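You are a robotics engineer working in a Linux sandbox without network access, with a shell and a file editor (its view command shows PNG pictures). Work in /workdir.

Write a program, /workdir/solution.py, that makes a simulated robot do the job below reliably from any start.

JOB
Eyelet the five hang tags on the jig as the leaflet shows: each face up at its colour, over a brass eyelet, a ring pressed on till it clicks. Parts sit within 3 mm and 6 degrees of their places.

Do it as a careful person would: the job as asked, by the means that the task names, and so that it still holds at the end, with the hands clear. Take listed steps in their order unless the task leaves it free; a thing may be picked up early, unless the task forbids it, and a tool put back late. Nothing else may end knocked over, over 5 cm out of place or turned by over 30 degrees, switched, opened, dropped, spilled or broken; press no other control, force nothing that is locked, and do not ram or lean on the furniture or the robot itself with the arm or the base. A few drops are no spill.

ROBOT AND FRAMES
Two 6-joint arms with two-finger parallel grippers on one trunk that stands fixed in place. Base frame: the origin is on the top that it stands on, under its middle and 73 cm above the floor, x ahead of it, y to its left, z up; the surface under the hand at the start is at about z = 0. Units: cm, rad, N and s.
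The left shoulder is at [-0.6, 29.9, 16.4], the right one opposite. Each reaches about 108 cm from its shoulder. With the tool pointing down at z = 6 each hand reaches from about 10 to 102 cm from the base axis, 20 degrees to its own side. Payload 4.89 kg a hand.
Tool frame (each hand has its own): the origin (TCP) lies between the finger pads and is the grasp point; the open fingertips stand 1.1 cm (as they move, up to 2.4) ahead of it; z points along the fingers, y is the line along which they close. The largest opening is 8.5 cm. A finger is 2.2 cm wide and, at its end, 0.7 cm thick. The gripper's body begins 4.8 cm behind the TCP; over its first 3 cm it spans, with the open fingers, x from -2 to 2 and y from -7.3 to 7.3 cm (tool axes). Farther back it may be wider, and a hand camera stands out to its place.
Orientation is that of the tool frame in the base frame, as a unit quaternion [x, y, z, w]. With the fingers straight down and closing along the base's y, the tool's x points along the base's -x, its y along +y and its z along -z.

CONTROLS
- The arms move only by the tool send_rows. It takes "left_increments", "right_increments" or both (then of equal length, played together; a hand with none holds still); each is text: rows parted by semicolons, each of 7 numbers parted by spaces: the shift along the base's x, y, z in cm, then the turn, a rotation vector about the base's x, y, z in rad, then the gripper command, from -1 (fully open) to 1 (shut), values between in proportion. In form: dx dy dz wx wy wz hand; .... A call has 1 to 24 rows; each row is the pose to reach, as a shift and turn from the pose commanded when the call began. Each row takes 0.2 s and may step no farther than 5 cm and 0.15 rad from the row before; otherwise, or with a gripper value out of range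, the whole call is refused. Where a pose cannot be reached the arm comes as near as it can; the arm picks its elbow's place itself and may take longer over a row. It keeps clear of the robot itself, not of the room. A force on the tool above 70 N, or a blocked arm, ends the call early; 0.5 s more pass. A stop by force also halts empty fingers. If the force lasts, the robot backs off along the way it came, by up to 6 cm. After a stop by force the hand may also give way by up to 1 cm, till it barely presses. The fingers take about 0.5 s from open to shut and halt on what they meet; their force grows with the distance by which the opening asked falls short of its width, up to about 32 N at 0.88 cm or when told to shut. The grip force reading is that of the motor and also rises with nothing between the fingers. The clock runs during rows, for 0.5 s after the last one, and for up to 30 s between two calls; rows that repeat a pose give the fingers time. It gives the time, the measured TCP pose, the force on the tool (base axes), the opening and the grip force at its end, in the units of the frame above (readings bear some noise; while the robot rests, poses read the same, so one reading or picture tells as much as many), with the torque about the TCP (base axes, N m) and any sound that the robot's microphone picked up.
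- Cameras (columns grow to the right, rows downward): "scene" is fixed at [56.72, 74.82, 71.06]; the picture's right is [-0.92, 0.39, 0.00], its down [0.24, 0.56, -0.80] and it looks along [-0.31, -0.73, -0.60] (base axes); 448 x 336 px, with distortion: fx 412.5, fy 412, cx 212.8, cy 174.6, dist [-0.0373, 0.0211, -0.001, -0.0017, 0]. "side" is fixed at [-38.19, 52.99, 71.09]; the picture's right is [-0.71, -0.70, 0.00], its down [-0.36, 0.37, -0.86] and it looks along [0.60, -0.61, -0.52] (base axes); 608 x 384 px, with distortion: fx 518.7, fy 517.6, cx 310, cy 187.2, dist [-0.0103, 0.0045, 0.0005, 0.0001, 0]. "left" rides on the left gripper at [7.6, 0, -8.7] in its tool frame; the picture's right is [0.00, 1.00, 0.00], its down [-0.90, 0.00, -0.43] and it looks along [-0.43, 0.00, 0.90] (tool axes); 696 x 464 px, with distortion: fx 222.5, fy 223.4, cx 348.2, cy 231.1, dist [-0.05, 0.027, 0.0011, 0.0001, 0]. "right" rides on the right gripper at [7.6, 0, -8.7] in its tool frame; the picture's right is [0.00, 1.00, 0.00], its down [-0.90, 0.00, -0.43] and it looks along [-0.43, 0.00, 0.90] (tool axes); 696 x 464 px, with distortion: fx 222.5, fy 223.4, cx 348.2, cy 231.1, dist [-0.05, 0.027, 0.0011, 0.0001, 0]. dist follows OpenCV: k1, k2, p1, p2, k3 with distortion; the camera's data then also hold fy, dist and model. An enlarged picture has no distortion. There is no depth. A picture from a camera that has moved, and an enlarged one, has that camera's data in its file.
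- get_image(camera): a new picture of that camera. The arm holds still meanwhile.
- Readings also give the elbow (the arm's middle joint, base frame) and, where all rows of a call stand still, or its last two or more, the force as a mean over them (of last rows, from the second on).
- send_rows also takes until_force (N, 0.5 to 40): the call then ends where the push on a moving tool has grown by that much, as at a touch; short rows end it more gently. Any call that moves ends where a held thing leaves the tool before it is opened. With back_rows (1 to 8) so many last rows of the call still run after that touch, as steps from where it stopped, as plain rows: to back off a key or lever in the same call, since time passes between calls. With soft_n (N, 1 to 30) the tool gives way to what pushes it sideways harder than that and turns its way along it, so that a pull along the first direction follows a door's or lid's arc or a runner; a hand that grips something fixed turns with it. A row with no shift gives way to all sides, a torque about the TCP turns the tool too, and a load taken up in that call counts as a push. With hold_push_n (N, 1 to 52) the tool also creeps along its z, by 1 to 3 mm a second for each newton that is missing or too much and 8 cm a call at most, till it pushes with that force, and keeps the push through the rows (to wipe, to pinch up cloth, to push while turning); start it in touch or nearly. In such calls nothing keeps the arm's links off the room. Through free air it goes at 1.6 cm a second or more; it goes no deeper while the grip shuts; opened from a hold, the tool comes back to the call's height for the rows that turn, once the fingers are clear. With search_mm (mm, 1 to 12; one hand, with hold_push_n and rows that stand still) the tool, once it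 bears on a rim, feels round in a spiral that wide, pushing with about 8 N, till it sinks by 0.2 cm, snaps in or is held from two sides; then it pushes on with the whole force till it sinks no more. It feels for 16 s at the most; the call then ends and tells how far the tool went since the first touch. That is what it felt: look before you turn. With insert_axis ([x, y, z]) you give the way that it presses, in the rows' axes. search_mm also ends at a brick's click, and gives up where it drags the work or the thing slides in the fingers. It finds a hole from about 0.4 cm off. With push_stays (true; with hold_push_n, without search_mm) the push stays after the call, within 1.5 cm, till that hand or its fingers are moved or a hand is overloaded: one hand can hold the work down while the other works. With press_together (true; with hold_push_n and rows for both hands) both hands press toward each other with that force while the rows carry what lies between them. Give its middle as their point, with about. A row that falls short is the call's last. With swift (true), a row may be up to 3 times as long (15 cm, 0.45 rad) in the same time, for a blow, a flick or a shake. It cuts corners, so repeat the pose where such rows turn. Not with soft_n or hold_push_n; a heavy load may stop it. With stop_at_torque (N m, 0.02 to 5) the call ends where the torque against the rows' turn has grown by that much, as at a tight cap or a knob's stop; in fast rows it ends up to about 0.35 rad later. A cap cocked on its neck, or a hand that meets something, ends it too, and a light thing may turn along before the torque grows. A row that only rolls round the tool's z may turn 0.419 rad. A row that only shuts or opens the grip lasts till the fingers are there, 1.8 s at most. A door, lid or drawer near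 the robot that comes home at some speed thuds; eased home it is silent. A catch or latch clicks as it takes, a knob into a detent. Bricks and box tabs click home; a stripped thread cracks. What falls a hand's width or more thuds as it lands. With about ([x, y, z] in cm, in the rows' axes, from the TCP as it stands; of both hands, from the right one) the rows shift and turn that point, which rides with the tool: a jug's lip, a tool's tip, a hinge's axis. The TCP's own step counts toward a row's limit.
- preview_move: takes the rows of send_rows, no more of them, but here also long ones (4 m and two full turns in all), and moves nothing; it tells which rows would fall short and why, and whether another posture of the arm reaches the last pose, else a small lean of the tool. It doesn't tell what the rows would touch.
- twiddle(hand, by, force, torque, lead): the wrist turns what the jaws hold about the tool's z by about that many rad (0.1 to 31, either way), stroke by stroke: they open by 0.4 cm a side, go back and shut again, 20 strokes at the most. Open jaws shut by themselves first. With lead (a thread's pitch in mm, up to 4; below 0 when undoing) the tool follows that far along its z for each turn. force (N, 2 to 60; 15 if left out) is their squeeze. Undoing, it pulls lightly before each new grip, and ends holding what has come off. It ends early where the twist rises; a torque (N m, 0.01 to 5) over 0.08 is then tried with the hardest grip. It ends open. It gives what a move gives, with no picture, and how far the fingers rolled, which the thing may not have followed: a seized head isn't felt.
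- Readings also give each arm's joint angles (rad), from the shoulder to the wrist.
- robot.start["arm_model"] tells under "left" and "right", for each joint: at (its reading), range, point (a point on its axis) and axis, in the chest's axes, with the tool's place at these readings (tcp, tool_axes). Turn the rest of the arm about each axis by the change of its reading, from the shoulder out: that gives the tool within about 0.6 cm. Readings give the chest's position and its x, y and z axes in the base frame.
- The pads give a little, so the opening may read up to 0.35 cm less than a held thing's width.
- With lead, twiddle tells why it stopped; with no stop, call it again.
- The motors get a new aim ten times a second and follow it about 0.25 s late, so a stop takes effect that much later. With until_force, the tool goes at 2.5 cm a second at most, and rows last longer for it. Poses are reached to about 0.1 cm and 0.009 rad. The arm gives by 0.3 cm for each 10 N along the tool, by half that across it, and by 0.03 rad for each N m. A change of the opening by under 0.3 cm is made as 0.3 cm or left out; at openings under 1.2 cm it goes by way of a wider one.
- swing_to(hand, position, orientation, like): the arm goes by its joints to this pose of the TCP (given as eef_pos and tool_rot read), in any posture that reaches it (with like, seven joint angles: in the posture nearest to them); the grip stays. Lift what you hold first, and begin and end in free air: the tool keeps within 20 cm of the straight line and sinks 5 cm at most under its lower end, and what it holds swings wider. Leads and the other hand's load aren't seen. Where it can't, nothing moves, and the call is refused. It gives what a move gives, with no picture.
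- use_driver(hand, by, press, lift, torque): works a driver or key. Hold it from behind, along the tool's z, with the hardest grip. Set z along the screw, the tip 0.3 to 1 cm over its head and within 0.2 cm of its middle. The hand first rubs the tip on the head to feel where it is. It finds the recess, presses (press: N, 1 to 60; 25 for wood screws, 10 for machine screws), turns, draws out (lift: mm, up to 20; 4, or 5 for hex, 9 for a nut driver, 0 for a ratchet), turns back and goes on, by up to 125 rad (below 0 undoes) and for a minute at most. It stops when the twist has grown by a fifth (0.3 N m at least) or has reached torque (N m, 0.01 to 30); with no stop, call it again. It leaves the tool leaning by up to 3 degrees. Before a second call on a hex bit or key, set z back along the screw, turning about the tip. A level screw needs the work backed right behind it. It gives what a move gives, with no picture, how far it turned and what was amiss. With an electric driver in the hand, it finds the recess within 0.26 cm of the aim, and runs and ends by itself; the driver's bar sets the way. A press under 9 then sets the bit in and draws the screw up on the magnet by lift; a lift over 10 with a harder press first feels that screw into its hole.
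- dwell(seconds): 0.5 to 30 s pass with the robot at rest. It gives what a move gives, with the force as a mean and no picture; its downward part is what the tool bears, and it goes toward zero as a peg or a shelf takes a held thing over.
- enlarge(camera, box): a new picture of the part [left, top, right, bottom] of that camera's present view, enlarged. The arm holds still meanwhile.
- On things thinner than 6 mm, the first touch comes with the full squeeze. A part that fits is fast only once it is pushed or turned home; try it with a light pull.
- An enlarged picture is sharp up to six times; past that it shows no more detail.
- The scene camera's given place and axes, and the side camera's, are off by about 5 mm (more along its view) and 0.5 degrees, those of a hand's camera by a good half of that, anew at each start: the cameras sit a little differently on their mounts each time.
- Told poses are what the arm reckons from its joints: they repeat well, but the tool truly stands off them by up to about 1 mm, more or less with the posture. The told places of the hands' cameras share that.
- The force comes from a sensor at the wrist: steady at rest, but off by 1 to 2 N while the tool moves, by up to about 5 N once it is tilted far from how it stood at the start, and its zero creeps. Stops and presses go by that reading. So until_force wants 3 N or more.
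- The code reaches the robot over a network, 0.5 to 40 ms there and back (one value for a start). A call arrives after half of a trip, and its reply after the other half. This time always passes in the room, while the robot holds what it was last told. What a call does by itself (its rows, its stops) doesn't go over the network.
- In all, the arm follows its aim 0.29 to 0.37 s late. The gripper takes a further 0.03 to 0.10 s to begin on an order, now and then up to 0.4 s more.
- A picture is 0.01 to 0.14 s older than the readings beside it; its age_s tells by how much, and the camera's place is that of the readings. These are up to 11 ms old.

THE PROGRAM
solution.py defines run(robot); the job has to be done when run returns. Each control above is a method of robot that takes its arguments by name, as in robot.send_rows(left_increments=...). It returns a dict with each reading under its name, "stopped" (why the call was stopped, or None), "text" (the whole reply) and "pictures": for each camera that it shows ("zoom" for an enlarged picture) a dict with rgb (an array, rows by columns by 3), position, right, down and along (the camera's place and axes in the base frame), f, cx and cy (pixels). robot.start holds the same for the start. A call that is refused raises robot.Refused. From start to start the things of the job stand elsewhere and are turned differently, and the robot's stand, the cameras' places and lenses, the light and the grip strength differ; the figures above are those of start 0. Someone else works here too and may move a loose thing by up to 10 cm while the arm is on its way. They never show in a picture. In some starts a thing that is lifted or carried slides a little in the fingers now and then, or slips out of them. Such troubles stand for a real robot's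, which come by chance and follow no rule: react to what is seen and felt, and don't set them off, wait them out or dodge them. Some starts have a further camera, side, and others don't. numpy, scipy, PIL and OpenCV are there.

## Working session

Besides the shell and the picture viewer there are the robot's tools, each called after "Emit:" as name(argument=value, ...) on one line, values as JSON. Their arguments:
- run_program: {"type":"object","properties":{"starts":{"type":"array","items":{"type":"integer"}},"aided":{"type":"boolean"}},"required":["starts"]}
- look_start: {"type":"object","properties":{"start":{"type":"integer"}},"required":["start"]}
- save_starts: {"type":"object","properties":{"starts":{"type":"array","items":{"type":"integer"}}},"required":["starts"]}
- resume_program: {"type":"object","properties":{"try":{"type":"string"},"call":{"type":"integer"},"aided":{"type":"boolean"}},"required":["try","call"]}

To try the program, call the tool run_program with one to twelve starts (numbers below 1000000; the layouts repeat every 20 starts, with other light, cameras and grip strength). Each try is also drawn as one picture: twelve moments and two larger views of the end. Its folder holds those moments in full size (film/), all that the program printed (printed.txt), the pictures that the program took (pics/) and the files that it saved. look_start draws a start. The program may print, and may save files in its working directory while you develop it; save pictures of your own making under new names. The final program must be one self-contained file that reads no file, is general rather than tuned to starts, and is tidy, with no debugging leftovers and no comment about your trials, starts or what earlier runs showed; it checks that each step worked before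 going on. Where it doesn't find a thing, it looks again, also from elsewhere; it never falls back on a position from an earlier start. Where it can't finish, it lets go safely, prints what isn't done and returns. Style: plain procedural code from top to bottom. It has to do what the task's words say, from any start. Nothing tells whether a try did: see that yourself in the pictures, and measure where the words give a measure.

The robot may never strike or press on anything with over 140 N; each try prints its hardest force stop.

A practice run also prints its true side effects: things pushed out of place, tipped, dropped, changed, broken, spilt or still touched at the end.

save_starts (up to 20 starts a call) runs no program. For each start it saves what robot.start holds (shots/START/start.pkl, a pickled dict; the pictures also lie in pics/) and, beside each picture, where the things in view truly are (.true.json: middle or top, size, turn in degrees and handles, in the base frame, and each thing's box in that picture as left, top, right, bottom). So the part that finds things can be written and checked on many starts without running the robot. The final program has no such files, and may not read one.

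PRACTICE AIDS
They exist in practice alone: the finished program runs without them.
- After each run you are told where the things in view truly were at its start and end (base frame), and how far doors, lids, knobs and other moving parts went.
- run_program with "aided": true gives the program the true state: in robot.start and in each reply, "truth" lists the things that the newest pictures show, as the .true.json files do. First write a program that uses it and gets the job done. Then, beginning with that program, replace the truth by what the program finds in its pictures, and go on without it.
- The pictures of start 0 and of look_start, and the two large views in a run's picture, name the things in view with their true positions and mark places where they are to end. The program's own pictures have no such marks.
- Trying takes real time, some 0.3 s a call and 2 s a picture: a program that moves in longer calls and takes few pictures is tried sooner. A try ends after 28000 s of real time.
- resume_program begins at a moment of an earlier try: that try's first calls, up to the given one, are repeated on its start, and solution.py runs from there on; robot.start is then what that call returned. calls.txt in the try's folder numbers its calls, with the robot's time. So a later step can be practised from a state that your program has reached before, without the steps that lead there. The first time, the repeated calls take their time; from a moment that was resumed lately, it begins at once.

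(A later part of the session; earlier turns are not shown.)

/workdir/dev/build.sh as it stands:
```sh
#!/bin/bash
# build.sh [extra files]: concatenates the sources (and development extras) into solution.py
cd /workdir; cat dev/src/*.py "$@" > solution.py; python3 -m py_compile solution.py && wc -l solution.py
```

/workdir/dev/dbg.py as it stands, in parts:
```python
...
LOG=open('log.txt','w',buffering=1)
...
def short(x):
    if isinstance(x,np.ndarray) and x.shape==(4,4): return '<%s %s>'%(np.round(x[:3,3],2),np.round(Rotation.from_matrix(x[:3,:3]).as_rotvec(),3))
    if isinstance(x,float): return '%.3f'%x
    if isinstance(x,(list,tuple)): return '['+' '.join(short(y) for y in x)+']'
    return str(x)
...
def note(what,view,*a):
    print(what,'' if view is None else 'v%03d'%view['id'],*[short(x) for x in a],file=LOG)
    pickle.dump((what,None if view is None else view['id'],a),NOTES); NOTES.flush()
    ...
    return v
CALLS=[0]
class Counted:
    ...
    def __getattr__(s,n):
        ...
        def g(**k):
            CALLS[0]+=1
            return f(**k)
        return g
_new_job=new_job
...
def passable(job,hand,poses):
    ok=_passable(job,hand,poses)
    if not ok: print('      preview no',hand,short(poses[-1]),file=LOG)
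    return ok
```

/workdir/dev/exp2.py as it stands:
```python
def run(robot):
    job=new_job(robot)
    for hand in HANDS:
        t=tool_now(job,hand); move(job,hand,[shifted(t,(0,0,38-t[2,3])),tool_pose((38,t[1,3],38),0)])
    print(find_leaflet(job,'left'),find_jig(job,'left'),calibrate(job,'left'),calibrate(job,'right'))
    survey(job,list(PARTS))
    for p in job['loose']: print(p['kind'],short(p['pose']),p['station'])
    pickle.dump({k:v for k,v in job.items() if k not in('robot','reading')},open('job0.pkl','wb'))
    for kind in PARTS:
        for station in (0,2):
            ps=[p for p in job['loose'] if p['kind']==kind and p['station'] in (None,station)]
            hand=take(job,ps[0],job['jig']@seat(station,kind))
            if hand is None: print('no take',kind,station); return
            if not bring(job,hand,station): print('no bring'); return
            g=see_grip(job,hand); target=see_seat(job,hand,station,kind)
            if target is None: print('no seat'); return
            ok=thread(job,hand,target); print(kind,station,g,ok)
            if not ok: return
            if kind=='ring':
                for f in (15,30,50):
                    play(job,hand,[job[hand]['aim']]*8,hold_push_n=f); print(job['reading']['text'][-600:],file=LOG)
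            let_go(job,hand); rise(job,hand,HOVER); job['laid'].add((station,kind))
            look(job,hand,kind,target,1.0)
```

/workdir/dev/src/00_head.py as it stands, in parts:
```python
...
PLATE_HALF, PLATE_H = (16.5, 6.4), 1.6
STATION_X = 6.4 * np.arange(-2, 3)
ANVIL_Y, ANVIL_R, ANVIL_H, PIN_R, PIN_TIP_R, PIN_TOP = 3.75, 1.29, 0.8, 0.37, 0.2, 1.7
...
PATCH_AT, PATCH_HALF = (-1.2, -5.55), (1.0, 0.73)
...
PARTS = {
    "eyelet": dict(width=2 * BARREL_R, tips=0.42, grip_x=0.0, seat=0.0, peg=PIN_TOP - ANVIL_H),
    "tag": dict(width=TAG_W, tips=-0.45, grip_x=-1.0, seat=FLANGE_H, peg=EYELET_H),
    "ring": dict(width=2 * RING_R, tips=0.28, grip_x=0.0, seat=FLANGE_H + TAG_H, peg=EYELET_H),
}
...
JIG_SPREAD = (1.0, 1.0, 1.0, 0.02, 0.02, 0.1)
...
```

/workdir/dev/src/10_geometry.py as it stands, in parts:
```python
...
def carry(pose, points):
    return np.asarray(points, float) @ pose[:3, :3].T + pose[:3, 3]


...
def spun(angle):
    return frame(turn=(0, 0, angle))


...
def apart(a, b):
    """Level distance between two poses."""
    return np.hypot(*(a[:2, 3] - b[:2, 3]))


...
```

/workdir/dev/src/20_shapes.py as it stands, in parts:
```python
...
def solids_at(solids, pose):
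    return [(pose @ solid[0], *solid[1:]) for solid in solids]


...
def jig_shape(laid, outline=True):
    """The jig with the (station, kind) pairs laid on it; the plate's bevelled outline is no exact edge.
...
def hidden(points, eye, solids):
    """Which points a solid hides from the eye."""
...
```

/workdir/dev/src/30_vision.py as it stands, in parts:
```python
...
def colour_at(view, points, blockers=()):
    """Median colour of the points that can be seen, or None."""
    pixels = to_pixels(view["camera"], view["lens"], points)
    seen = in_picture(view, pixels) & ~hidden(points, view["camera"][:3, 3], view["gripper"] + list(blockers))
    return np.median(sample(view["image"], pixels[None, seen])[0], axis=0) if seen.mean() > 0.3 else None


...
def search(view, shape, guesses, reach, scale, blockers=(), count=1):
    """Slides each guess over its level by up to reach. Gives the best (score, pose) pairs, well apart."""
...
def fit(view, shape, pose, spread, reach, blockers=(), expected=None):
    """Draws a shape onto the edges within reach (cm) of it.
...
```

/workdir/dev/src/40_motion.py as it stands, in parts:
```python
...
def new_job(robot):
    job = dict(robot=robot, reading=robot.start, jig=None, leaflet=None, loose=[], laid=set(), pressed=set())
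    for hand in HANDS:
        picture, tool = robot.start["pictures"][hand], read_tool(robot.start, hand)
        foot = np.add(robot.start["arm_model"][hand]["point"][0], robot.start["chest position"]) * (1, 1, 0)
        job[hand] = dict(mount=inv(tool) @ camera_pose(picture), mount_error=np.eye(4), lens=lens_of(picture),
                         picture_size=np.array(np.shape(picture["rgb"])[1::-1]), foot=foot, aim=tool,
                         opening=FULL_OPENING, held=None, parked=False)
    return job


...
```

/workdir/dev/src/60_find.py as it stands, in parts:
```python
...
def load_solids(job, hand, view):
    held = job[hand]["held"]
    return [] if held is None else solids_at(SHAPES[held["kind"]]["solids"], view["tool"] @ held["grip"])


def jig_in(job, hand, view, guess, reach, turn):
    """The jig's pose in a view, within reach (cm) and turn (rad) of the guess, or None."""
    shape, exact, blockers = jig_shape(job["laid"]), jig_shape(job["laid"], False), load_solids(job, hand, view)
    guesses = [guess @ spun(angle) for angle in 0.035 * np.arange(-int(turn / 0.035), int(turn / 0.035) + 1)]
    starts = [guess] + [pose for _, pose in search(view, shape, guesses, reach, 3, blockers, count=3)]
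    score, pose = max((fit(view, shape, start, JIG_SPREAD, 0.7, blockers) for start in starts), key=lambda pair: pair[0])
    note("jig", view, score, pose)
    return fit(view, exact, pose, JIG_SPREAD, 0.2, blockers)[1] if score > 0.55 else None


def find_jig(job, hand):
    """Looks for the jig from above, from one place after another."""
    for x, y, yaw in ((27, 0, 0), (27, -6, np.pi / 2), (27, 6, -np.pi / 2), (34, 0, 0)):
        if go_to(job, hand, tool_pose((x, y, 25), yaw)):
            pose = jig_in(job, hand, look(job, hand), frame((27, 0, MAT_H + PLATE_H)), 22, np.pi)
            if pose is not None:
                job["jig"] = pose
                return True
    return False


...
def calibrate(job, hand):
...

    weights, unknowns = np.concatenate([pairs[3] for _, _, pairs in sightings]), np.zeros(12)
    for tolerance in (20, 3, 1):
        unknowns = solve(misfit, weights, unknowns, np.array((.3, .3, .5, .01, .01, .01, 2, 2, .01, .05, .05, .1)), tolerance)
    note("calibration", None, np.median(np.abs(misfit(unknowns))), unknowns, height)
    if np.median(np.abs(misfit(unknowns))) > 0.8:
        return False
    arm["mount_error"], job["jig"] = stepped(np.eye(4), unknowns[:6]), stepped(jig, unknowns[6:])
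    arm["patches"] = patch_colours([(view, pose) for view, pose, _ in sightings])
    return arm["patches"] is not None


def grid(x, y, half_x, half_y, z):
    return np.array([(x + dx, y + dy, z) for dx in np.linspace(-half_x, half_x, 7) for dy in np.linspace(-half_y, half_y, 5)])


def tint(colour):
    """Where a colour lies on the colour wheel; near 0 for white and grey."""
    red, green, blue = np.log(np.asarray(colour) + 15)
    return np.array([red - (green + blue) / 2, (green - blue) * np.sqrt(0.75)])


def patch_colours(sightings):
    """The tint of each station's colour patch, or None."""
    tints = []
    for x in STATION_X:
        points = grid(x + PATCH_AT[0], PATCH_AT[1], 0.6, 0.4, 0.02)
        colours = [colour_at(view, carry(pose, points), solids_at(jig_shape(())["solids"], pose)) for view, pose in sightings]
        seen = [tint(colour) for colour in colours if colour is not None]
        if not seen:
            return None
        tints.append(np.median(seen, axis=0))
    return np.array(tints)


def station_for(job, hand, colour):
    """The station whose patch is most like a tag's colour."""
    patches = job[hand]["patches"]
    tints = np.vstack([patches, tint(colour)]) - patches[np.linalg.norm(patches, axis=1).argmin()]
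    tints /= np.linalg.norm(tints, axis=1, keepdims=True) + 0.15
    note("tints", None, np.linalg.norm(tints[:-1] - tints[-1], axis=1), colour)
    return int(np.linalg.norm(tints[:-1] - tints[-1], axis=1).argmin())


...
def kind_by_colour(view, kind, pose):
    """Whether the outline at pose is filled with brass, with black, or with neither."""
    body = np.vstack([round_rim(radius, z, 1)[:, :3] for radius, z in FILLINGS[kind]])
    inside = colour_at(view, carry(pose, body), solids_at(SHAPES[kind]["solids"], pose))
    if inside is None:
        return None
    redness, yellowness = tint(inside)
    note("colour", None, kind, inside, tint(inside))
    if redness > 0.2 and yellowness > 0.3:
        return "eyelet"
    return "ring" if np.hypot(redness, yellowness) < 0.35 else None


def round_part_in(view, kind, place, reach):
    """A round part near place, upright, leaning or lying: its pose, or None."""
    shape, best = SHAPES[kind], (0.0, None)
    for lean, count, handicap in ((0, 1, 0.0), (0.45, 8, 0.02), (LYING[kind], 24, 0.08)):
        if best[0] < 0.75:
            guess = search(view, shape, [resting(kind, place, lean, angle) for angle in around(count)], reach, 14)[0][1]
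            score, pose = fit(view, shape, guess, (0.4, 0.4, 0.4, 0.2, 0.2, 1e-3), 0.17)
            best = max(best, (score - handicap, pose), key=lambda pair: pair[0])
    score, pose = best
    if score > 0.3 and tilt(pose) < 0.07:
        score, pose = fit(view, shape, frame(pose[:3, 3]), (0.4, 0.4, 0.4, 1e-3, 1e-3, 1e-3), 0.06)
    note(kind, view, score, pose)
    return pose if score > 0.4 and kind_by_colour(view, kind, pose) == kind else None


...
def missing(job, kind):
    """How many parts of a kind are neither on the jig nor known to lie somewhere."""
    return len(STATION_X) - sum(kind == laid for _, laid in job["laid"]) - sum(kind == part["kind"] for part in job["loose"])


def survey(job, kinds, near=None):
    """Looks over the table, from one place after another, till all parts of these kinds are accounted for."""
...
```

Emit:
run_program(starts=[0], aided=true)

```text
start 0: the program ran to its end; ended at 147 s after 179 calls; force stops 0; side effects: none; picture: runs/008_start0/film.png
truly, at the start (base frame, cm): eyelet jig middle [26.7, 0.7, 2.3], turned 41.0 degrees; brass eyelet middle [23.8, -18.6, 1.2], turned 43.0 degrees; red hang tag middle [23.8, 28.2, 1.6], turned -87.0 degrees; brass eyelet middle [16.3, -23.6, 1.2], turned 29.0 degrees; yellow hang tag middle [36.8, 21.0, 1.6], turned -92.0 degrees; brass eyelet middle [17.2, -36.1, 1.2], turned 40.0 degrees; green hang tag middle [23.8, 35.4, 1.6], turned -88.0 degrees; brass eyelet middle [26.3, -22.5, 1.2], turned -90.0 degrees; blue hang tag middle [23.8, 21.0, 1.6], turned -93.0 degrees; brass eyelet middle [26.6, -32.7, 1.2], turned -49.0 degrees; white hang tag middle [36.8, 28.2, 1.6], turned -89.0 degrees; black snap ring middle [29.9, -18.4, 1.1],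 turned 82.0 degrees; black snap ring middle [32.3, -28.0, 1.1], turned -90.0 degrees; black snap ring middle [32.7, -39.4, 1.1], turned -7.0 degrees; black snap ring middle [41.6, -21.8, 1.1], turned -16.0 degrees; black snap ring middle [42.2, -29.4, 1.1], turned -73.0 degrees
truly, at the end (base frame, cm): eyelet jig middle [26.7, 0.7, 2.3], turned 41.0 degrees; brass eyelet middle [19.3, -0.6, 3.6], turned 86.0 degrees; red hang tag middle [23.8, 28.2, 1.6], turned -87.0 degrees; brass eyelet middle [16.3, -23.6, 1.2], turned 29.0 degrees; yellow hang tag middle [36.8, 21.0, 1.6], turned -92.0 degrees; brass eyelet middle [17.2, -36.1, 1.2], turned 40.0 degrees; green hang tag middle [23.8, 35.4, 1.6], turned -88.0 degrees; brass eyelet middle [26.3, -22.5, 1.2], turned -90.0 degrees; blue hang tag middle [23.8, 21.0, 1.6], turned -93.0 degrees; brass eyelet middle [14.5, -4.8, 3.6], turned 39.0 degrees; white hang tag middle [36.8, 28.2, 1.6], turned -89.0 degrees; black snap ring middle [29.9, -18.4, 1.1], turned 82.0 degrees; black snap ring middle [32.3, -28.0, 1.1], turned -90.0 degrees; black snap ring middle [32.7, -39.4, 1.1], turned -7.0 degrees; black snap ring middle [41.6, -21.8, 1.1], turned -16.0 degrees; black snap ring middle [42.2, -29.4, 1.1], turned -73.0 degrees
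True True True True
tag <[27.23 20.91  1.48] [ 0.006  0.001 -0.054]> 3
tag <[27.24 28.48  1.58] [ 0.001 -0.008  0.051]> 0
tag <[40.24 20.95  1.5 ] [ 0.002 -0.004 -0.036]> 1
tag <[40.22 28.34  1.58] [0.001 0.008 0.016]> 4
tag <[27.25 35.65  1.45] [-0.014  0.003  0.035]> 2
ring <[40.61 28.35  0.81] [ 0.013 -0.424  0.003]> None
eyelet <[ 26.65 -32.78   0.19] [0. 0. 0.]> None
eyelet <[ 23.8  -18.5    0.25] [-0.  0.  0.]> None
ring <[ 42.25 -29.38   0.6 ] [-0. -0. -0.]> None
ring <[ 32.34 -27.98   0.7 ] [-0.  0. -0.]> None
ring <[ 41.62 -21.78   0.65] [ 0. -0. -0.]> None
ring <[ 29.92 -18.44   0.78] [-0.  0. -0.]> None
eyelet <[ 26.43 -22.66   0.13] [0. 0. 0.]> None
eyelet <[ 16.29 -23.77   0.22] [-0.  0.  0.]> None
eyelet <[ 17.23 -36.26   0.4 ] [ 0. -0.  0.]> None
eyelet 0 True True
eyelet 2 True True
no take tag 0
```

```bash
cd /workdir; cut -c1-260 runs/008_start0/log.txt | grep -v '^suspects' | head -190
```

```text
   c1 t2.5 l n9 [38.  -0.4 38. ] err [ 0.02  0.04 -0.01] F [-0.2, -0.5, 0.0] w 8.51 0.1   
   c2 t5.3 r n11 [ 38.   -51.95  38.  ] err [ 0.    0.01 -0.05] F [0.8, 0.0, 0.2] w 8.51 0.0   
   c4 t7.1 r n6 [ 38. -44.  35.] err [ 0.04 -0.01  0.04] F [0.0, -0.5, 0.6] w 8.51 0.0   
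   c6 t8.9 l n6 [42.  0. 30.] err [ 0.02 -0.03 -0.01] F [-0.1, -0.3, 0.3] w 8.51 0.1   
leaflet v000 0.830 <[45.   -0.67  0.6 ] [0. 0. 0.]>
   c9 t11.3 l n8 [27.  0. 25.] err [-0.04  0.04  0.02] F [-0.2, -0.4, -0.1] w 8.51 0.2   
jig v001 0.948 <[26.79  0.76  1.4 ] [-0.01  -0.003  0.713]>
   c12 t15.9 l n15 [26.78  0.77 13.44] err [ 0.04  0.01 -0.04] F [-0.2, 0.1, 0.4] w 8.51 0.0   
jig v002 0.919 <[26.67  0.92  1.5 ] [-0.015 -0.006  0.712]>
   c15 t19.8 l n15 [26.78  0.77  8.44] err [-0.02 -0.    0.01] F [-0.1, -0.2, 0.1] w 8.51 0.1   
jig v003 0.905 <[26.87  0.8   1.45] [-0.002  0.001  0.713]>
   c18 t23.7 l n15 [26.78  0.77 13.44] err [-0.01 -0.04 -0.05] F [0.0, -0.1, -0.4] w 8.51 0.1   
jig v004 0.913 <[26.69  0.6   1.42] [-0.001 -0.003  0.712]>
   c21 t27.5 l n15 [26.78  0.77  8.44] err [ 0.01 -0.    0.06] F [-0.3, -0.3, 0.0] w 8.51 0.1   
jig v005 0.911 <[26.48  0.72  1.46] [-0.012 -0.011  0.712]>
   c24 t28.8 l n2 [26.95  0.58  7.19] err [-0.03  0.01  0.02] F [-0.5, 0.0, -0.5] w 1.15 0.1   
   c25 t30.5 l n4 [26.95  0.58  5.09] err [-0.   -0.01  0.03] F [-0.6, 0.0, -0.1] w 1.15 0.0 {'until_force': 6.0}  
   c26 t32.2 l n18 [26.95  0.58  2.69] err [-0.01  0.01  1.97] F [-0.3, -0.4, 0.9] w 1.15 0.1 {'until_force': 4.0} stopped in row 6 (left hand): the force on the tool changed by as much as was asked; the c 
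   c27 t33.8 l n5 [26.94  0.59  9.66] err [0.01 0.01 0.01] F [0.0, 0.0, -0.6] w 1.15 0.1   
calibration  0.283 [-0.062  0.048 -0.745 -0.006  0.001  0.002 -0.086  0.064 -0.     0.011 -0.003 -0.002] 2.210
   c29 t38.1 l n18 [40.65 26.22 24.33] err [ 0.03 -0.02  0.02] F [-0.3, -0.2, -0.4] w 1.15 0.0   
   c30 t41.6 l n14 [38. 44. 35.] err [-0.04  0.    0.02] F [-0.2, -0.2, 0.0] w 1.15 0.1   
   c32 t45.8 r n18 [32.07 -4.84 17.05] err [0.02 0.01 0.03] F [0.2, -0.1, 0.6] w 8.51 0.1   
   c33 t47.4 r n5 [26.67  0.77 14.21] err [ 0.01 -0.01  0.02] F [0.2, 0.2, 0.8] w 8.51 0.0   
jig v006 0.927 <[26.93  0.93  2.27] [-0.002 -0.008  0.714]>
   c36 t51.3 r n15 [26.67  0.77  9.21] err [ 0.02 -0.03  0.  ] F [0.4, 0.5, 1.4] w 8.51 0.0   
jig v007 0.912 <[26.48  0.95  2.3 ] [ 0.001 -0.004  0.716]>
   c39 t55.2 r n15 [26.67  0.77 14.21] err [ 0.02 -0.03  0.05] F [0.0, 0.1, 0.3] w 8.51 0.1   
jig v008 0.886 <[26.42  0.48  2.33] [-0.01   0.     0.714]>
   c42 t59.1 r n15 [26.67  0.77  9.21] err [ 0.01 -0.04  0.04] F [-0.2, 0.1, 1.0] w 8.51 0.0   
jig v009 0.868 <[26.87  0.44  2.31] [-0.017 -0.005  0.716]>
   c45 t61.0 r n2 [26.86  0.55  7.96] err [-0.02  0.    0.02] F [-0.2, 0.1, 0.5] w 1.2 0.1   
   c46 t62.6 r n4 [26.86  0.55  5.86] err [-0.02  0.03 -0.06] F [-0.1, 0.1, 1.3] w 1.2 0.0 {'until_force': 6.0}  
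   c47 t65.2 r n17 [26.86  0.55  3.46] err [-0.02  0.01  1.17] F [-0.2, 0.4, 1.6] w 1.2 0.1 {'until_force': 4.0} stopped in row 10 (right hand): the force on the tool changed by as much as was asked; the 
   c48 t66.9 r n5 [26.84  0.56  9.63] err [-0.04 -0.01  0.  ] F [-0.1, 0.3, 0.6] w 1.2 0.1   
calibration  0.276 [-0.175  0.051  0.213 -0.003 -0.005 -0.001 -0.041 -0.039  0.     0.001  0.     0.002] 2.180
   c50 t71.2 r n18 [ 40.94 -25.81  24.3 ] err [-0.01  0.02  0.02] F [0.2, 0.4, 0.5] w 1.2 0.1   
   c51 t74.6 r n14 [ 38. -44.  35.] err [-0.02 -0.04 -0.05] F [0.1, 0.8, 0.4] w 1.2 0.1   
   c53 t77.9 l n10 [36. 28. 22.] err [-0.06  0.01  0.01] F [0.2, 0.1, -0.2] w 8.48 0.1   
eyelet v011 0.253 <[27.26 28.11  0.96] [-0.465  0.035 -0.008]>
tag v012 0.960 <[27.23 20.91  1.48] [ 0.006  0.001 -0.054]> [0.960 0.696]
tints  [1.479 1.54  1.073 0.133 0.756] [135.764 160.222 228.091]
tag v013 0.982 <[27.24 28.48  1.58] [ 0.001 -0.008  0.051]> [0.982 0.686]
tints  [0.041 0.677 1.419 1.556 0.815] [227.829 108.433 107.506]
tag v014 0.940 <[40.24 20.95  1.5 ] [ 0.002 -0.004 -0.036]> [0.940 0.663]
tints  [0.711 0.041 1.045 1.651 0.826] [253.84  207.64  102.343]
tag v015 0.956 <[40.22 28.34  1.58] [0.001 0.008 0.016]> [0.956 0.654]
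tints  [0.704 0.666 0.819 0.978 0.157] [252.829 246.129 233.842]
tag v016 0.915 <[27.25 35.65  1.45] [-0.014  0.003  0.035]> [0.915 0.684]
tints  [1.451 0.994 0.021 1.072 0.729] [ 83.614 137.498  86.911]
ring v017 0.451 <[27.24 28.47  1.31] [ 0.  0. -0.]>
colour  ring [216.459 101.165 100.281] [0.693 0.007]
ring v018 0.455 <[40.61 28.35  0.81] [ 0.013 -0.424  0.003]>
colour  ring [231.357 223.047 211.986] [0.058 0.041]
ring v019 0.403 <[40.57 20.76  0.88] [-0.259 -0.424  0.027]>
colour  ring [240.822 196.316  93.368] [0.525 0.578]
ring v020 0.496 <[27.2  20.79  1.13] [-0.24   0.031 -0.007]>
colour  ring [124.717 146.2   207.691] [-0.305 -0.28 ]
ring v021 0.490 <[27.23 35.75  1.16] [0.256 0.032 0.007]>
colour  ring [ 71.37  121.92   73.533] [-0.243  0.378]
   c67 t82.2 l n10 [38. 44. 35.] err [ 0.04 -0.06  0.02] F [0.1, -0.2, -0.2] w 8.48 0.1   
   c69 t85.5 r n10 [ 34. -27.  22.] err [ 0.02 -0.01 -0.04] F [0.2, 0.1, 0.7] w 8.51 0.0   
eyelet v023 0.890 <[ 26.65 -32.78   0.19] [0. 0. 0.]>
colour  eyelet [155.871 111.828  26.56 ] [0.856 0.966]
eyelet v024 0.822 <[ 23.8  -18.5    0.25] [-0.  0.  0.]>
colour  eyelet [253.821 215.232 143.929] [0.34  0.321]
eyelet v025 0.870 <[ 26.33 -22.43   0.19] [0. 0. 0.]>
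colour  eyelet [254.209 212.986 158.365] [0.303 0.237]
ring v026 0.882 <[ 42.25 -29.38   0.6 ] [-0. -0. -0.]>
colour  ring [41.383 36.729 37.477] [ 0.079 -0.012]
ring v027 0.785 <[ 32.34 -27.98   0.7 ] [-0.  0. -0.]>
colour  ring [65.545 60.621 60.393] [0.065 0.003]
ring v028 0.867 <[ 41.62 -21.78   0.65] [ 0. -0. -0.]>
colour  ring [48.889 42.926 42.359] [0.103 0.009]
ring v029 0.811 <[ 29.92 -18.44   0.78] [-0.  0. -0.]>
colour  ring [102.846  96.431  96.578] [ 0.055 -0.001]
   c79 t89.8 r n15 [ 22. -20.  22.] err [ 0.04 -0.02  0.02] F [0.2, 0.1, 0.6] w 8.51 0.1   
eyelet v031 0.861 <[ 26.43 -22.66   0.13] [0. 0. 0.]>
colour  eyelet [226.044 170.282  67.224] [0.669 0.704]
eyelet v032 0.868 <[ 16.29 -23.77   0.22] [-0.  0.  0.]>
colour  eyelet [145.872 104.855  19.731] [0.914 1.073]
eyelet v033 0.788 <[ 17.23 -36.26   0.4 ] [ 0. -0.  0.]>
colour  eyelet [123.114  85.68    7.434] [1.067 1.3  ]
   c86 t93.9 r n13 [ 26.72 -32.8    8.2 ] err [-0.02 -0.02 -0.01] F [-0.1, 0.6, 1.5] w 3.23 0.2   
eyelet v034 0.838 <[ 26.59 -32.7    0.62] [0. 0. 0.]>
colour  eyelet [115.637  84.047  14.64 ] [0.88  1.045]
   c88 t95.0 r n2 [ 26.65 -32.73   6.62] err [-0.01 -0.03  0.04] F [-0.1, 0.1, 1.4] w 2.24 0.1   
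   c89 t96.4 r n3 [ 26.65 -32.73   5.12] err [-0.02 -0.03 -0.03] F [0.1, 0.1, 1.4] w 2.24 0.0 {'until_force': 6.0}  
   c90 t99.2 r n11 [ 26.65 -32.73   3.62] err [-0.02  0.05 -0.01] F [-0.1, 0.3, 1.2] w 2.24 0.0 {'until_force': 4.0}  
   c91 t100.7 r n3 [ 26.64 -32.71   3.62] err [-0.    0.03 -0.01] F [0.1, 0.2, 1.4] w 1.12 23.8   
   c92 t102.3 r n5 [ 26.64 -32.7    8.62] err [0.04 0.   0.05] F [-0.3, -0.1, 0.3] w 1.12 23.6   
   c94 t106.5 r n18 [14.54 -4.79 10.95] err [ 0.01 -0.04 -0.03] F [0.0, 0.3, 0.1] w 1.12 23.8   
grip eyelet v035 0.740 <[14.53 -4.89  8.03] [-0.009  0.008  1.101]> [ 0.03  -0.017  0.123  0.     0.007  0.   ] [0.740 0.737]
jig v036 0.957 <[26.68  0.76  2.16] [-0.004 -0.006  0.713]>
seat anvil v037 0.705 <[14.51 -4.78  2.94] [-0.01  -0.001  2.284]> [-0.021  0.     0.02  -0.     0.    -0.   ]
   c98 t108.3 r n4 [14.45 -4.78  7.91] err [-0.01  0.    0.01] F [-0.3, 0.4, 1.0] w 1.12 23.3   
   c99 t109.5 r n2 [14.46 -4.78  7.11] err [-0.02  0.02 -0.01] F [0.1, 0.6, 1.1] w 1.12 23.5 {'until_force': 6.0}  
   c100 t112.4 r n11 [14.47 -4.79  5.66] err [ 0.05 -0.    0.23] F [0.0, 0.1, 3.4] w 1.12 23.4 {'until_force': 4.0} stopped in row 11 (right hand): the force on the tool changed by as much as was asked; the 
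thread  eyelet 0.084 [ 0.055 -0.003  0.084  0.001 -0.002  0.001]
   c101 t113.9 r n3 [14.52 -4.79  5.89] err [-0.03  0.03 -0.1 ] F [-0.3, 0.9, 0.6] w 1.95 0.1   
   c102 t115.5 r n5 [14.51 -4.78 10.86] err [-0.04 -0.02 -0.03] F [0.0, 1.0, 0.1] w 1.95 0.0   
   c106 t118.8 r n11 [ 23.8  -18.5    8.11] err [ 0.01 -0.    0.02] F [0.3, -0.1, 1.1] w 3.17 0.0   
eyelet v039 0.816 <[ 23.81 -18.62   0.67] [-0.  0.  0.]>
colour  eyelet [108.463  79.105   7.56 ] [0.986 1.237]
   c108 t119.9 r n2 [ 23.81 -18.62   6.54] err [-0.01  0.02 -0.02] F [-0.2, 0.7, 1.2] w 2.16 0.1   
   c109 t121.3 r n3 [ 23.81 -18.62   5.04] err [-0.04  0.03  0.03] F [-0.1, 0.2, 1.1] w 2.16 0.0 {'until_force': 6.0}  
   c110 t124.4 r n12 [ 23.81 -18.62   3.54] err [ 0.03 -0.02 -0.01] F [-0.1, 0.3, 1.3] w 2.16 0.0 {'until_force': 4.0}  
   c111 t125.8 r n3 [ 23.82 -18.63   3.54] err [ 0.01 -0.01 -0.01] F [-0.3, -0.1, 0.8] w 1.12 23.1   
   c112 t127.4 r n5 [ 23.82 -18.63   8.53] err [-0.01 -0.02 -0.01] F [0.0, 0.6, -0.1] w 1.12 23.4   
   c114 t130.5 r n12 [24.19  3.63 10.83] err [-0.03  0.03 -0.02] F [-0.1, 0.1, 0.5] w 1.12 24.0   
grip eyelet v040 0.779 <[24.21  3.57  7.91] [-0.011 -0.005  1.116]> [ 0.001 -0.011 -0.033 -0.002 -0.    -0.   ] [0.779 0.779]
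jig v041 0.902 <[21.84 -3.49  2.16] [-0.008 -0.004  0.713]>
seat anvil v042 0.904 <[19.39 -0.64  2.97] [-0.007  0.004  2.283]> [ 0.003 -0.003  0.018  0.001  0.     0.   ]
   c118 t132.9 r n7 [19.37 -0.58  7.97] err [ 0.01 -0.02 -0.01] F [-0.3, 0.2, 0.9] w 1.12 23.5   
   c119 t134.1 r n2 [19.37 -0.59  7.17] err [-0.01 -0.02 -0.01] F [-0.3, 0.6, 0.8] w 1.12 23.7 {'until_force': 6.0}  
   c120 t136.9 r n11 [19.38 -0.6   5.72] err [-0.03  0.02  0.22] F [-0.7, 0.5, 1.5] w 1.12 23.3 {'until_force': 4.0} stopped in row 11 (right hand): the force on the tool changed by as much as was asked; the 
thread  eyelet 0.073 [-0.025  0.014  0.073  0.004  0.004 -0.001]
   c121 t138.3 r n3 [19.35 -0.58  5.94] err [0. 0. 0.] F [-0.6, 0.6, 0.7] w 1.95 0.1   
   c122 t139.9 r n5 [19.35 -0.58 10.94] err [ 0.04  0.01 -0.03] F [-0.1, 0.5, 0.0] w 1.95 0.1   
   c125 t144.3 r n18 [ 39.24 -39.07  32.26] err [ 0.   -0.06 -0.01] F [0.2, 1.0, 0.4] w 1.95 0.1   
   c126 t145.8 r n4 [ 38. -44.  35.] err [ 0.03  0.01 -0.01] F [0.1, 0.5, 0.5] w 1.95 0.0   
      preview no left <[10.32 -9.72  5.1 ] [ 2.79  -1.276  0.219]>
      preview no left <[10.32 -9.72  5.1 ] [ 2.79  -1.276  0.219]>
      preview no left <[10.32 -9.72  5.1 ] [ 2.79  -1.276  0.219]>
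      preview no left <[10.32 -9.72  5.1 ] [ 2.79  -1.276  0.219]>
      preview no left <[10.29 -9.68  5.18] [ 2.714 -1.241  0.42 ]>
      preview no left <[10.29 -9.68  5.18] [ 2.714 -1.241  0.42 ]>
      preview no left <[10.29 -9.68  5.18] [ 2.714 -1.241  0.42 ]>
      preview no left <[10.29 -9.68  5.18] [ 2.714 -1.241  0.42 ]>
      preview no right <[26.23 28.42  3.35] [-0.08   3.133  0.002]>
      preview no right <[26.23 28.42  3.35] [-0.08   3.133  0.002]>
      preview no right <[26.23 28.42  3.35] [-0.08   3.133  0.002]>
      preview no right <[26.23 28.42  3.35] [-0.08   3.133  0.002]>
      preview no right <[26.23 28.42  3.35] [-3.14  -0.081 -0.012]>
      preview no right <[26.23 28.42  3.35] [-3.14  -0.081 -0.012]>
      preview no right <[26.23 28.42  3.35] [-3.14  -0.081 -0.012]>
      preview no right <[26.27 28.43  3.49] [ 0.077 -2.998  0.004]>
      preview no right <[26.27 28.43  3.49] [ 0.077 -2.998  0.004]>
      preview no right <[26.27 28.43  3.49] [ 0.077 -2.998  0.004]>
      preview no right <[26.27 28.43  3.49] [ 0.077 -2.998  0.004]>
      preview no right <[26.19 28.42  3.49] [-0.076  2.983  0.007]>
      preview no right <[26.19 28.42  3.49] [-0.076  2.983  0.007]>
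      preview no right <[26.19 28.42  3.49] [-0.076  2.983  0.007]>
      preview no right <[26.19 28.42  3.49] [-0.076  2.983  0.007]>
      preview no right <[26.19 28.42  3.49] [-3.126 -0.08  -0.247]>
      preview no right <[26.19 28.42  3.49] [-3.126 -0.08  -0.247]>
      preview no right <[26.19 28.42  3.49] [-3.126 -0.08  -0.247]>
      preview no right <[26.32 28.43  3.58] [ 0.073 -2.849  0.01 ]>
      preview no right <[26.32 28.43  3.58] [ 0.073 -2.849  0.01 ]>
      preview no right <[26.32 28.43  3.58] [ 0.073 -2.849  0.01 ]>
      preview no right <[26.32 28.43  3.58] [ 0.073 -2.849  0.01 ]>
      preview no right <[26.14 28.42  3.58] [-0.073  2.833  0.012]>
      preview no right <[26.14 28.42  3.58] [-0.073  2.833  0.012]>
      preview no right <[26.14 28.42  3.58] [-0.073  2.833  0.012]>
      preview no right <[26.14 28.42  3.58] [-0.073  2.833  0.012]>
      preview no right <[26.14 28.42  3.58] [-3.095 -0.079 -0.48 ]>
      preview no right <[26.14 28.42  3.58] [-3.095 -0.079 -0.48 ]>
      preview no right <[26.14 28.42  3.58] [-3.095 -0.079 -0.48 ]>
      preview no right <[25.89 28.41  3.61] [-0.069  2.683  0.017]>
      preview no right <[25.89 28.41  3.61] [-0.069  2.683  0.017]>
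      preview no right <[25.89 28.41  3.61] [-0.069  2.683  0.017]>
      preview no right <[25.89 28.41  3.61] [-3.047 -0.078 -0.71 ]>
      preview no right <[25.89 28.41  3.61] [-3.047 -0.078 -0.71 ]>
      preview no right <[25.89 28.41  3.61] [-3.047 -0.078 -0.71 ]>
      preview no right <[25.89 28.41  3.61] [-3.047 -0.078 -0.71 ]>
      preview no right <[25.54 28.39  3.58] [-0.065  2.533  0.021]>
      preview no right <[25.54 28.39  3.58] [-0.065  2.533  0.021]>
      preview no right <[25.54 28.39  3.58] [-0.065  2.533  0.021]>
      preview no right <[25.54 28.39  3.58] [-2.981 -0.076 -0.935]>
      preview no right <[25.54 28.39  3.58] [-2.981 -0.076 -0.935]>
      preview no right <[25.54 28.39  3.58] [-2.981 -0.076 -0.935]>
      preview no right <[25.54 28.39  3.58] [-2.981 -0.076 -0.935]>
```

```bash
cd /workdir; wc -l dev/src/*; python3 - <<'EOF'
p='dev/src/60_find.py'; s=open(p).read()
a=s.index('def jig_in'); b=s.index('def find_jig')
s=s[:a]+'''def patch_seen(job, view, jig, station, blockers=()):
    """The colour of a station's patch, or None where it is hidden."""
    points = carry(jig, grid(STATION_X[station] + PATCH_AT[0], PATCH_AT[1], 0.6, 0.4, 0.02))
    return colour_at(view, points, solids_at(jig_shape(job["laid"])["solids"], jig) + list(blockers))


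def jig_in(job, hand, view, guess, reach, turn):
    """The jig's pose in a view, within reach (cm) and turn (rad) of the guess, or None."""
    shape, exact, blockers = jig_shape(job["laid"]), jig_shape(job["laid"], False), load_solids(job, hand, view)
    guesses = [guess @ spun(angle) for angle in 0.035 * np.arange(-int(turn / 0.035), int(turn / 0.035) + 1)]
    rated = []
    for start in [guess] + [pose for _, pose in search(view, shape, guesses, reach, 3, blockers, count=3)]:
        score, pose = fit(view, shape, start, JIG_SPREAD, 0.7, blockers)
        # The stations look alike but for their colours, so a fit that is a station off must lose.
        if job[hand]["patches"] is not None:
            colours = [patch_seen(job, view, pose, station, blockers) for station in STATIONS]
            score -= 0.1 * sum(colour is not None and station_for(job, hand, colour) != station
                               for station, colour in enumerate(colours))
        rated.append((score - 0.08 * (apart(pose, guess) > 2 and reach < 20), pose))
    score, pose = max(rated, key=lambda pair: pair[0])
    note("jig", view, score, pose, [pair[0] for pair in rated])
    return fit(view, exact, pose, JIG_SPREAD, 0.2, blockers)[1] if score > 0.55 else None


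'''+s[b:]
a=s.index('def patch_colours'); b=s.index('def station_for')
s=s[:a]+'''def patch_tints(job, sightings):
    """The tint of each station's colour patch over several views, or None."""
    tints = []
    for station in STATIONS:
        colours = [patch_seen(job, view, pose, station) for view, pose, _ in sightings]
        seen = [tint(colour) for colour in colours if colour is not None]
        if not seen:
            return None
        tints.append(np.median(seen, axis=0))
    return np.array(tints)


'''+s[b:]
s=s.replace('''patch_colours([(view, pose) for view, pose, _ in sightings])''','patch_tints(job, sightings)')
s=s.replace('''    note("tints", None, np.linalg.norm(tints[:-1] - tints[-1], axis=1), colour)
''','')
s=s.replace('''    if redness > 0.2 and yellowness > 0.3:
        return "eyelet"
    return "ring" if np.hypot(redness, yellowness) < 0.35 else None''','''    if min(redness, yellowness) > 0.1 and redness + yellowness > 0.35:
        return "eyelet"
    return "ring" if np.hypot(redness, yellowness) < 0.35 else None''')
s=s.replace("return pose if score > 0.4 and kind_by_colour","return pose if score > 0.55 and kind_by_colour")
s=s.replace("len(STATION_X) - sum","len(STATIONS) - sum")
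open(p,'w').write(s)
p='dev/src/40_motion.py'; s=open(p).read()
s=s.replace("held=None, parked=False)","held=None, parked=False, patches=None)")
open(p,'w').write(s)
p='dev/src/00_head.py'; s=open(p).read()
s=s.replace("STATION_X = 6.4 * np.arange(-2, 3)","STATIONS, STATION_X = range(5), 6.4 * np.arange(-2, 3)")
open(p,'w').write(s)
p='dev/dbg.py'; s=open(p).read()
s=s.replace("            return f(**k)\n","            r=f(**k); LAST[0]=r\n            return r\n").replace("CALLS=[0]","CALLS=[0]; LAST=[None]")
s=s.replace("short(poses[-1]),file=LOG)","short(poses[-1]),len(poses),LAST[0]['text'][:260].replace('\\n',' '),file=LOG)")
open(p,'w').write(s)
p='dev/exp2.py'; s=open(p).read()
s=s.replace("survey(job,list(PARTS))","survey(job,['tag']); survey(job,['eyelet','ring'],np.array([34,-27.]))")
open(p,'w').write(s)
EOF
bash dev/build.sh dev/dbg.py dev/exp2.py
```

```text
   53 dev/src/00_head.py
   77 dev/src/10_geometry.py
  171 dev/src/20_shapes.py
  181 dev/src/30_vision.py
  105 dev/src/40_motion.py
  210 dev/src/50_plan.py
  255 dev/src/60_find.py
  131 dev/src/70_steps.py
 1183 total
1265 solution.py
```

Emit:
run_program(starts=[0], aided=true)

```text
start 0: the program ran to its end; ended at 308 s after 351 calls; force stops 0; side effects: none; picture: runs/009_start0/film.png
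truly, at the start (base frame, cm): eyelet jig middle [26.7, 0.7, 2.3], turned 41.0 degrees; brass eyelet middle [23.8, -18.6, 1.2], turned 43.0 degrees; red hang tag middle [23.8, 28.2, 1.6], turned -87.0 degrees; brass eyelet middle [16.3, -23.6, 1.2], turned 29.0 degrees; yellow hang tag middle [36.8, 21.0, 1.6], turned -92.0 degrees; brass eyelet middle [17.2, -36.1, 1.2], turned 40.0 degrees; green hang tag middle [23.8, 35.4, 1.6], turned -88.0 degrees; brass eyelet middle [26.3, -22.5, 1.2], turned -90.0 degrees; blue hang tag middle [23.8, 21.0, 1.6], turned -93.0 degrees; brass eyelet middle [26.6, -32.7, 1.2], turned -49.0 degrees; white hang tag middle [36.8, 28.2, 1.6], turned -89.0 degrees; black snap ring middle [29.9, -18.4, 1.1], turned 82.0 degrees; black snap ring middle [32.3, -28.0, 1.1], turned -90.0 degrees; black snap ring middle [32.7, -39.4, 1.1], turned -7.0 degrees; black snap ring middle [41.6, -21.8, 1.1], turned -16.0 degrees; black snap ring middle [42.2, -29.4, 1.1], turned -73.0 degrees
truly, at the end (base frame, cm): eyelet jig middle [26.7, 0.7, 2.3], turned 41.0 degrees; brass eyelet middle [23.8, -18.6, 1.2], turned 43.0 degrees; red hang tag middle [16.7, -7.3, 3.3], turned 41.0 degrees; brass eyelet middle [16.3, -23.6, 1.2], turned 29.0 degrees; yellow hang tag middle [36.8, 21.0, 1.6], turned -92.0 degrees; brass eyelet middle [24.2, 3.5, 3.6], turned 84.0 degrees; green hang tag middle [26.4, 0.9, 3.3], turned 40.0 degrees; brass eyelet middle [14.5, -4.8, 3.6], turned -49.0 degrees; blue hang tag middle [23.8, 21.0, 1.6], turned -93.0 degrees; brass eyelet middle [26.6, -32.7, 1.2], turned -49.0 degrees; white hang tag middle [36.8, 28.2, 1.6], turned -89.0 degrees; black snap ring middle [29.9, -18.4, 1.1], turned 82.0 degrees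; black snap ring middle [32.3, -28.0, 1.1], turned -90.0 degrees; black snap ring middle [32.7, -39.4, 1.1], turned -7.0 degrees; black snap ring middle [24.2, 3.5, 3.9], turned 47.0 degrees; black snap ring middle [14.5, -4.7, 4.0], turned -8.0 degrees
True True True True
tag <[27.22 20.9   1.52] [ 0.007  0.001 -0.054]> 3
tag <[27.24 28.46  1.61] [ 0.    -0.007  0.051]> 0
tag <[40.23 20.95  1.55] [-0.001 -0.001 -0.036]> 1
tag <[27.24 35.63  1.48] [-0.014  0.005  0.035]> 2
tag <[40.22 28.32  1.61] [0.    0.009 0.016]> 4
eyelet <[ 26.3  -22.44   0.13] [0. 0. 0.]> None
eyelet <[ 17.23 -36.14   0.58] [ 0. -0.  0.]> None
eyelet <[ 23.77 -18.51   0.21] [-0.  0.  0.]> None
eyelet <[ 26.62 -32.8    0.14] [ 0. -0.  0.]> None
ring <[ 42.21 -29.4    0.57] [-0. -0. -0.]> None
ring <[ 41.6  -21.8    0.57] [ 0. -0. -0.]> None
ring <[ 32.26 -28.     0.86] [-0.  0. -0.]> None
ring <[ 29.88 -18.47   0.77] [-0. -0. -0.]> None
ring <[ 32.71 -39.38   0.63] [-0. -0. -0.]> None
eyelet <[ 16.28 -23.79   0.16] [-0.  0.  0.]> None
eyelet 0 True True
eyelet 2 True True
tag 0 True True
tag 2 True True
ring 0 True True
ring 2 True True
```

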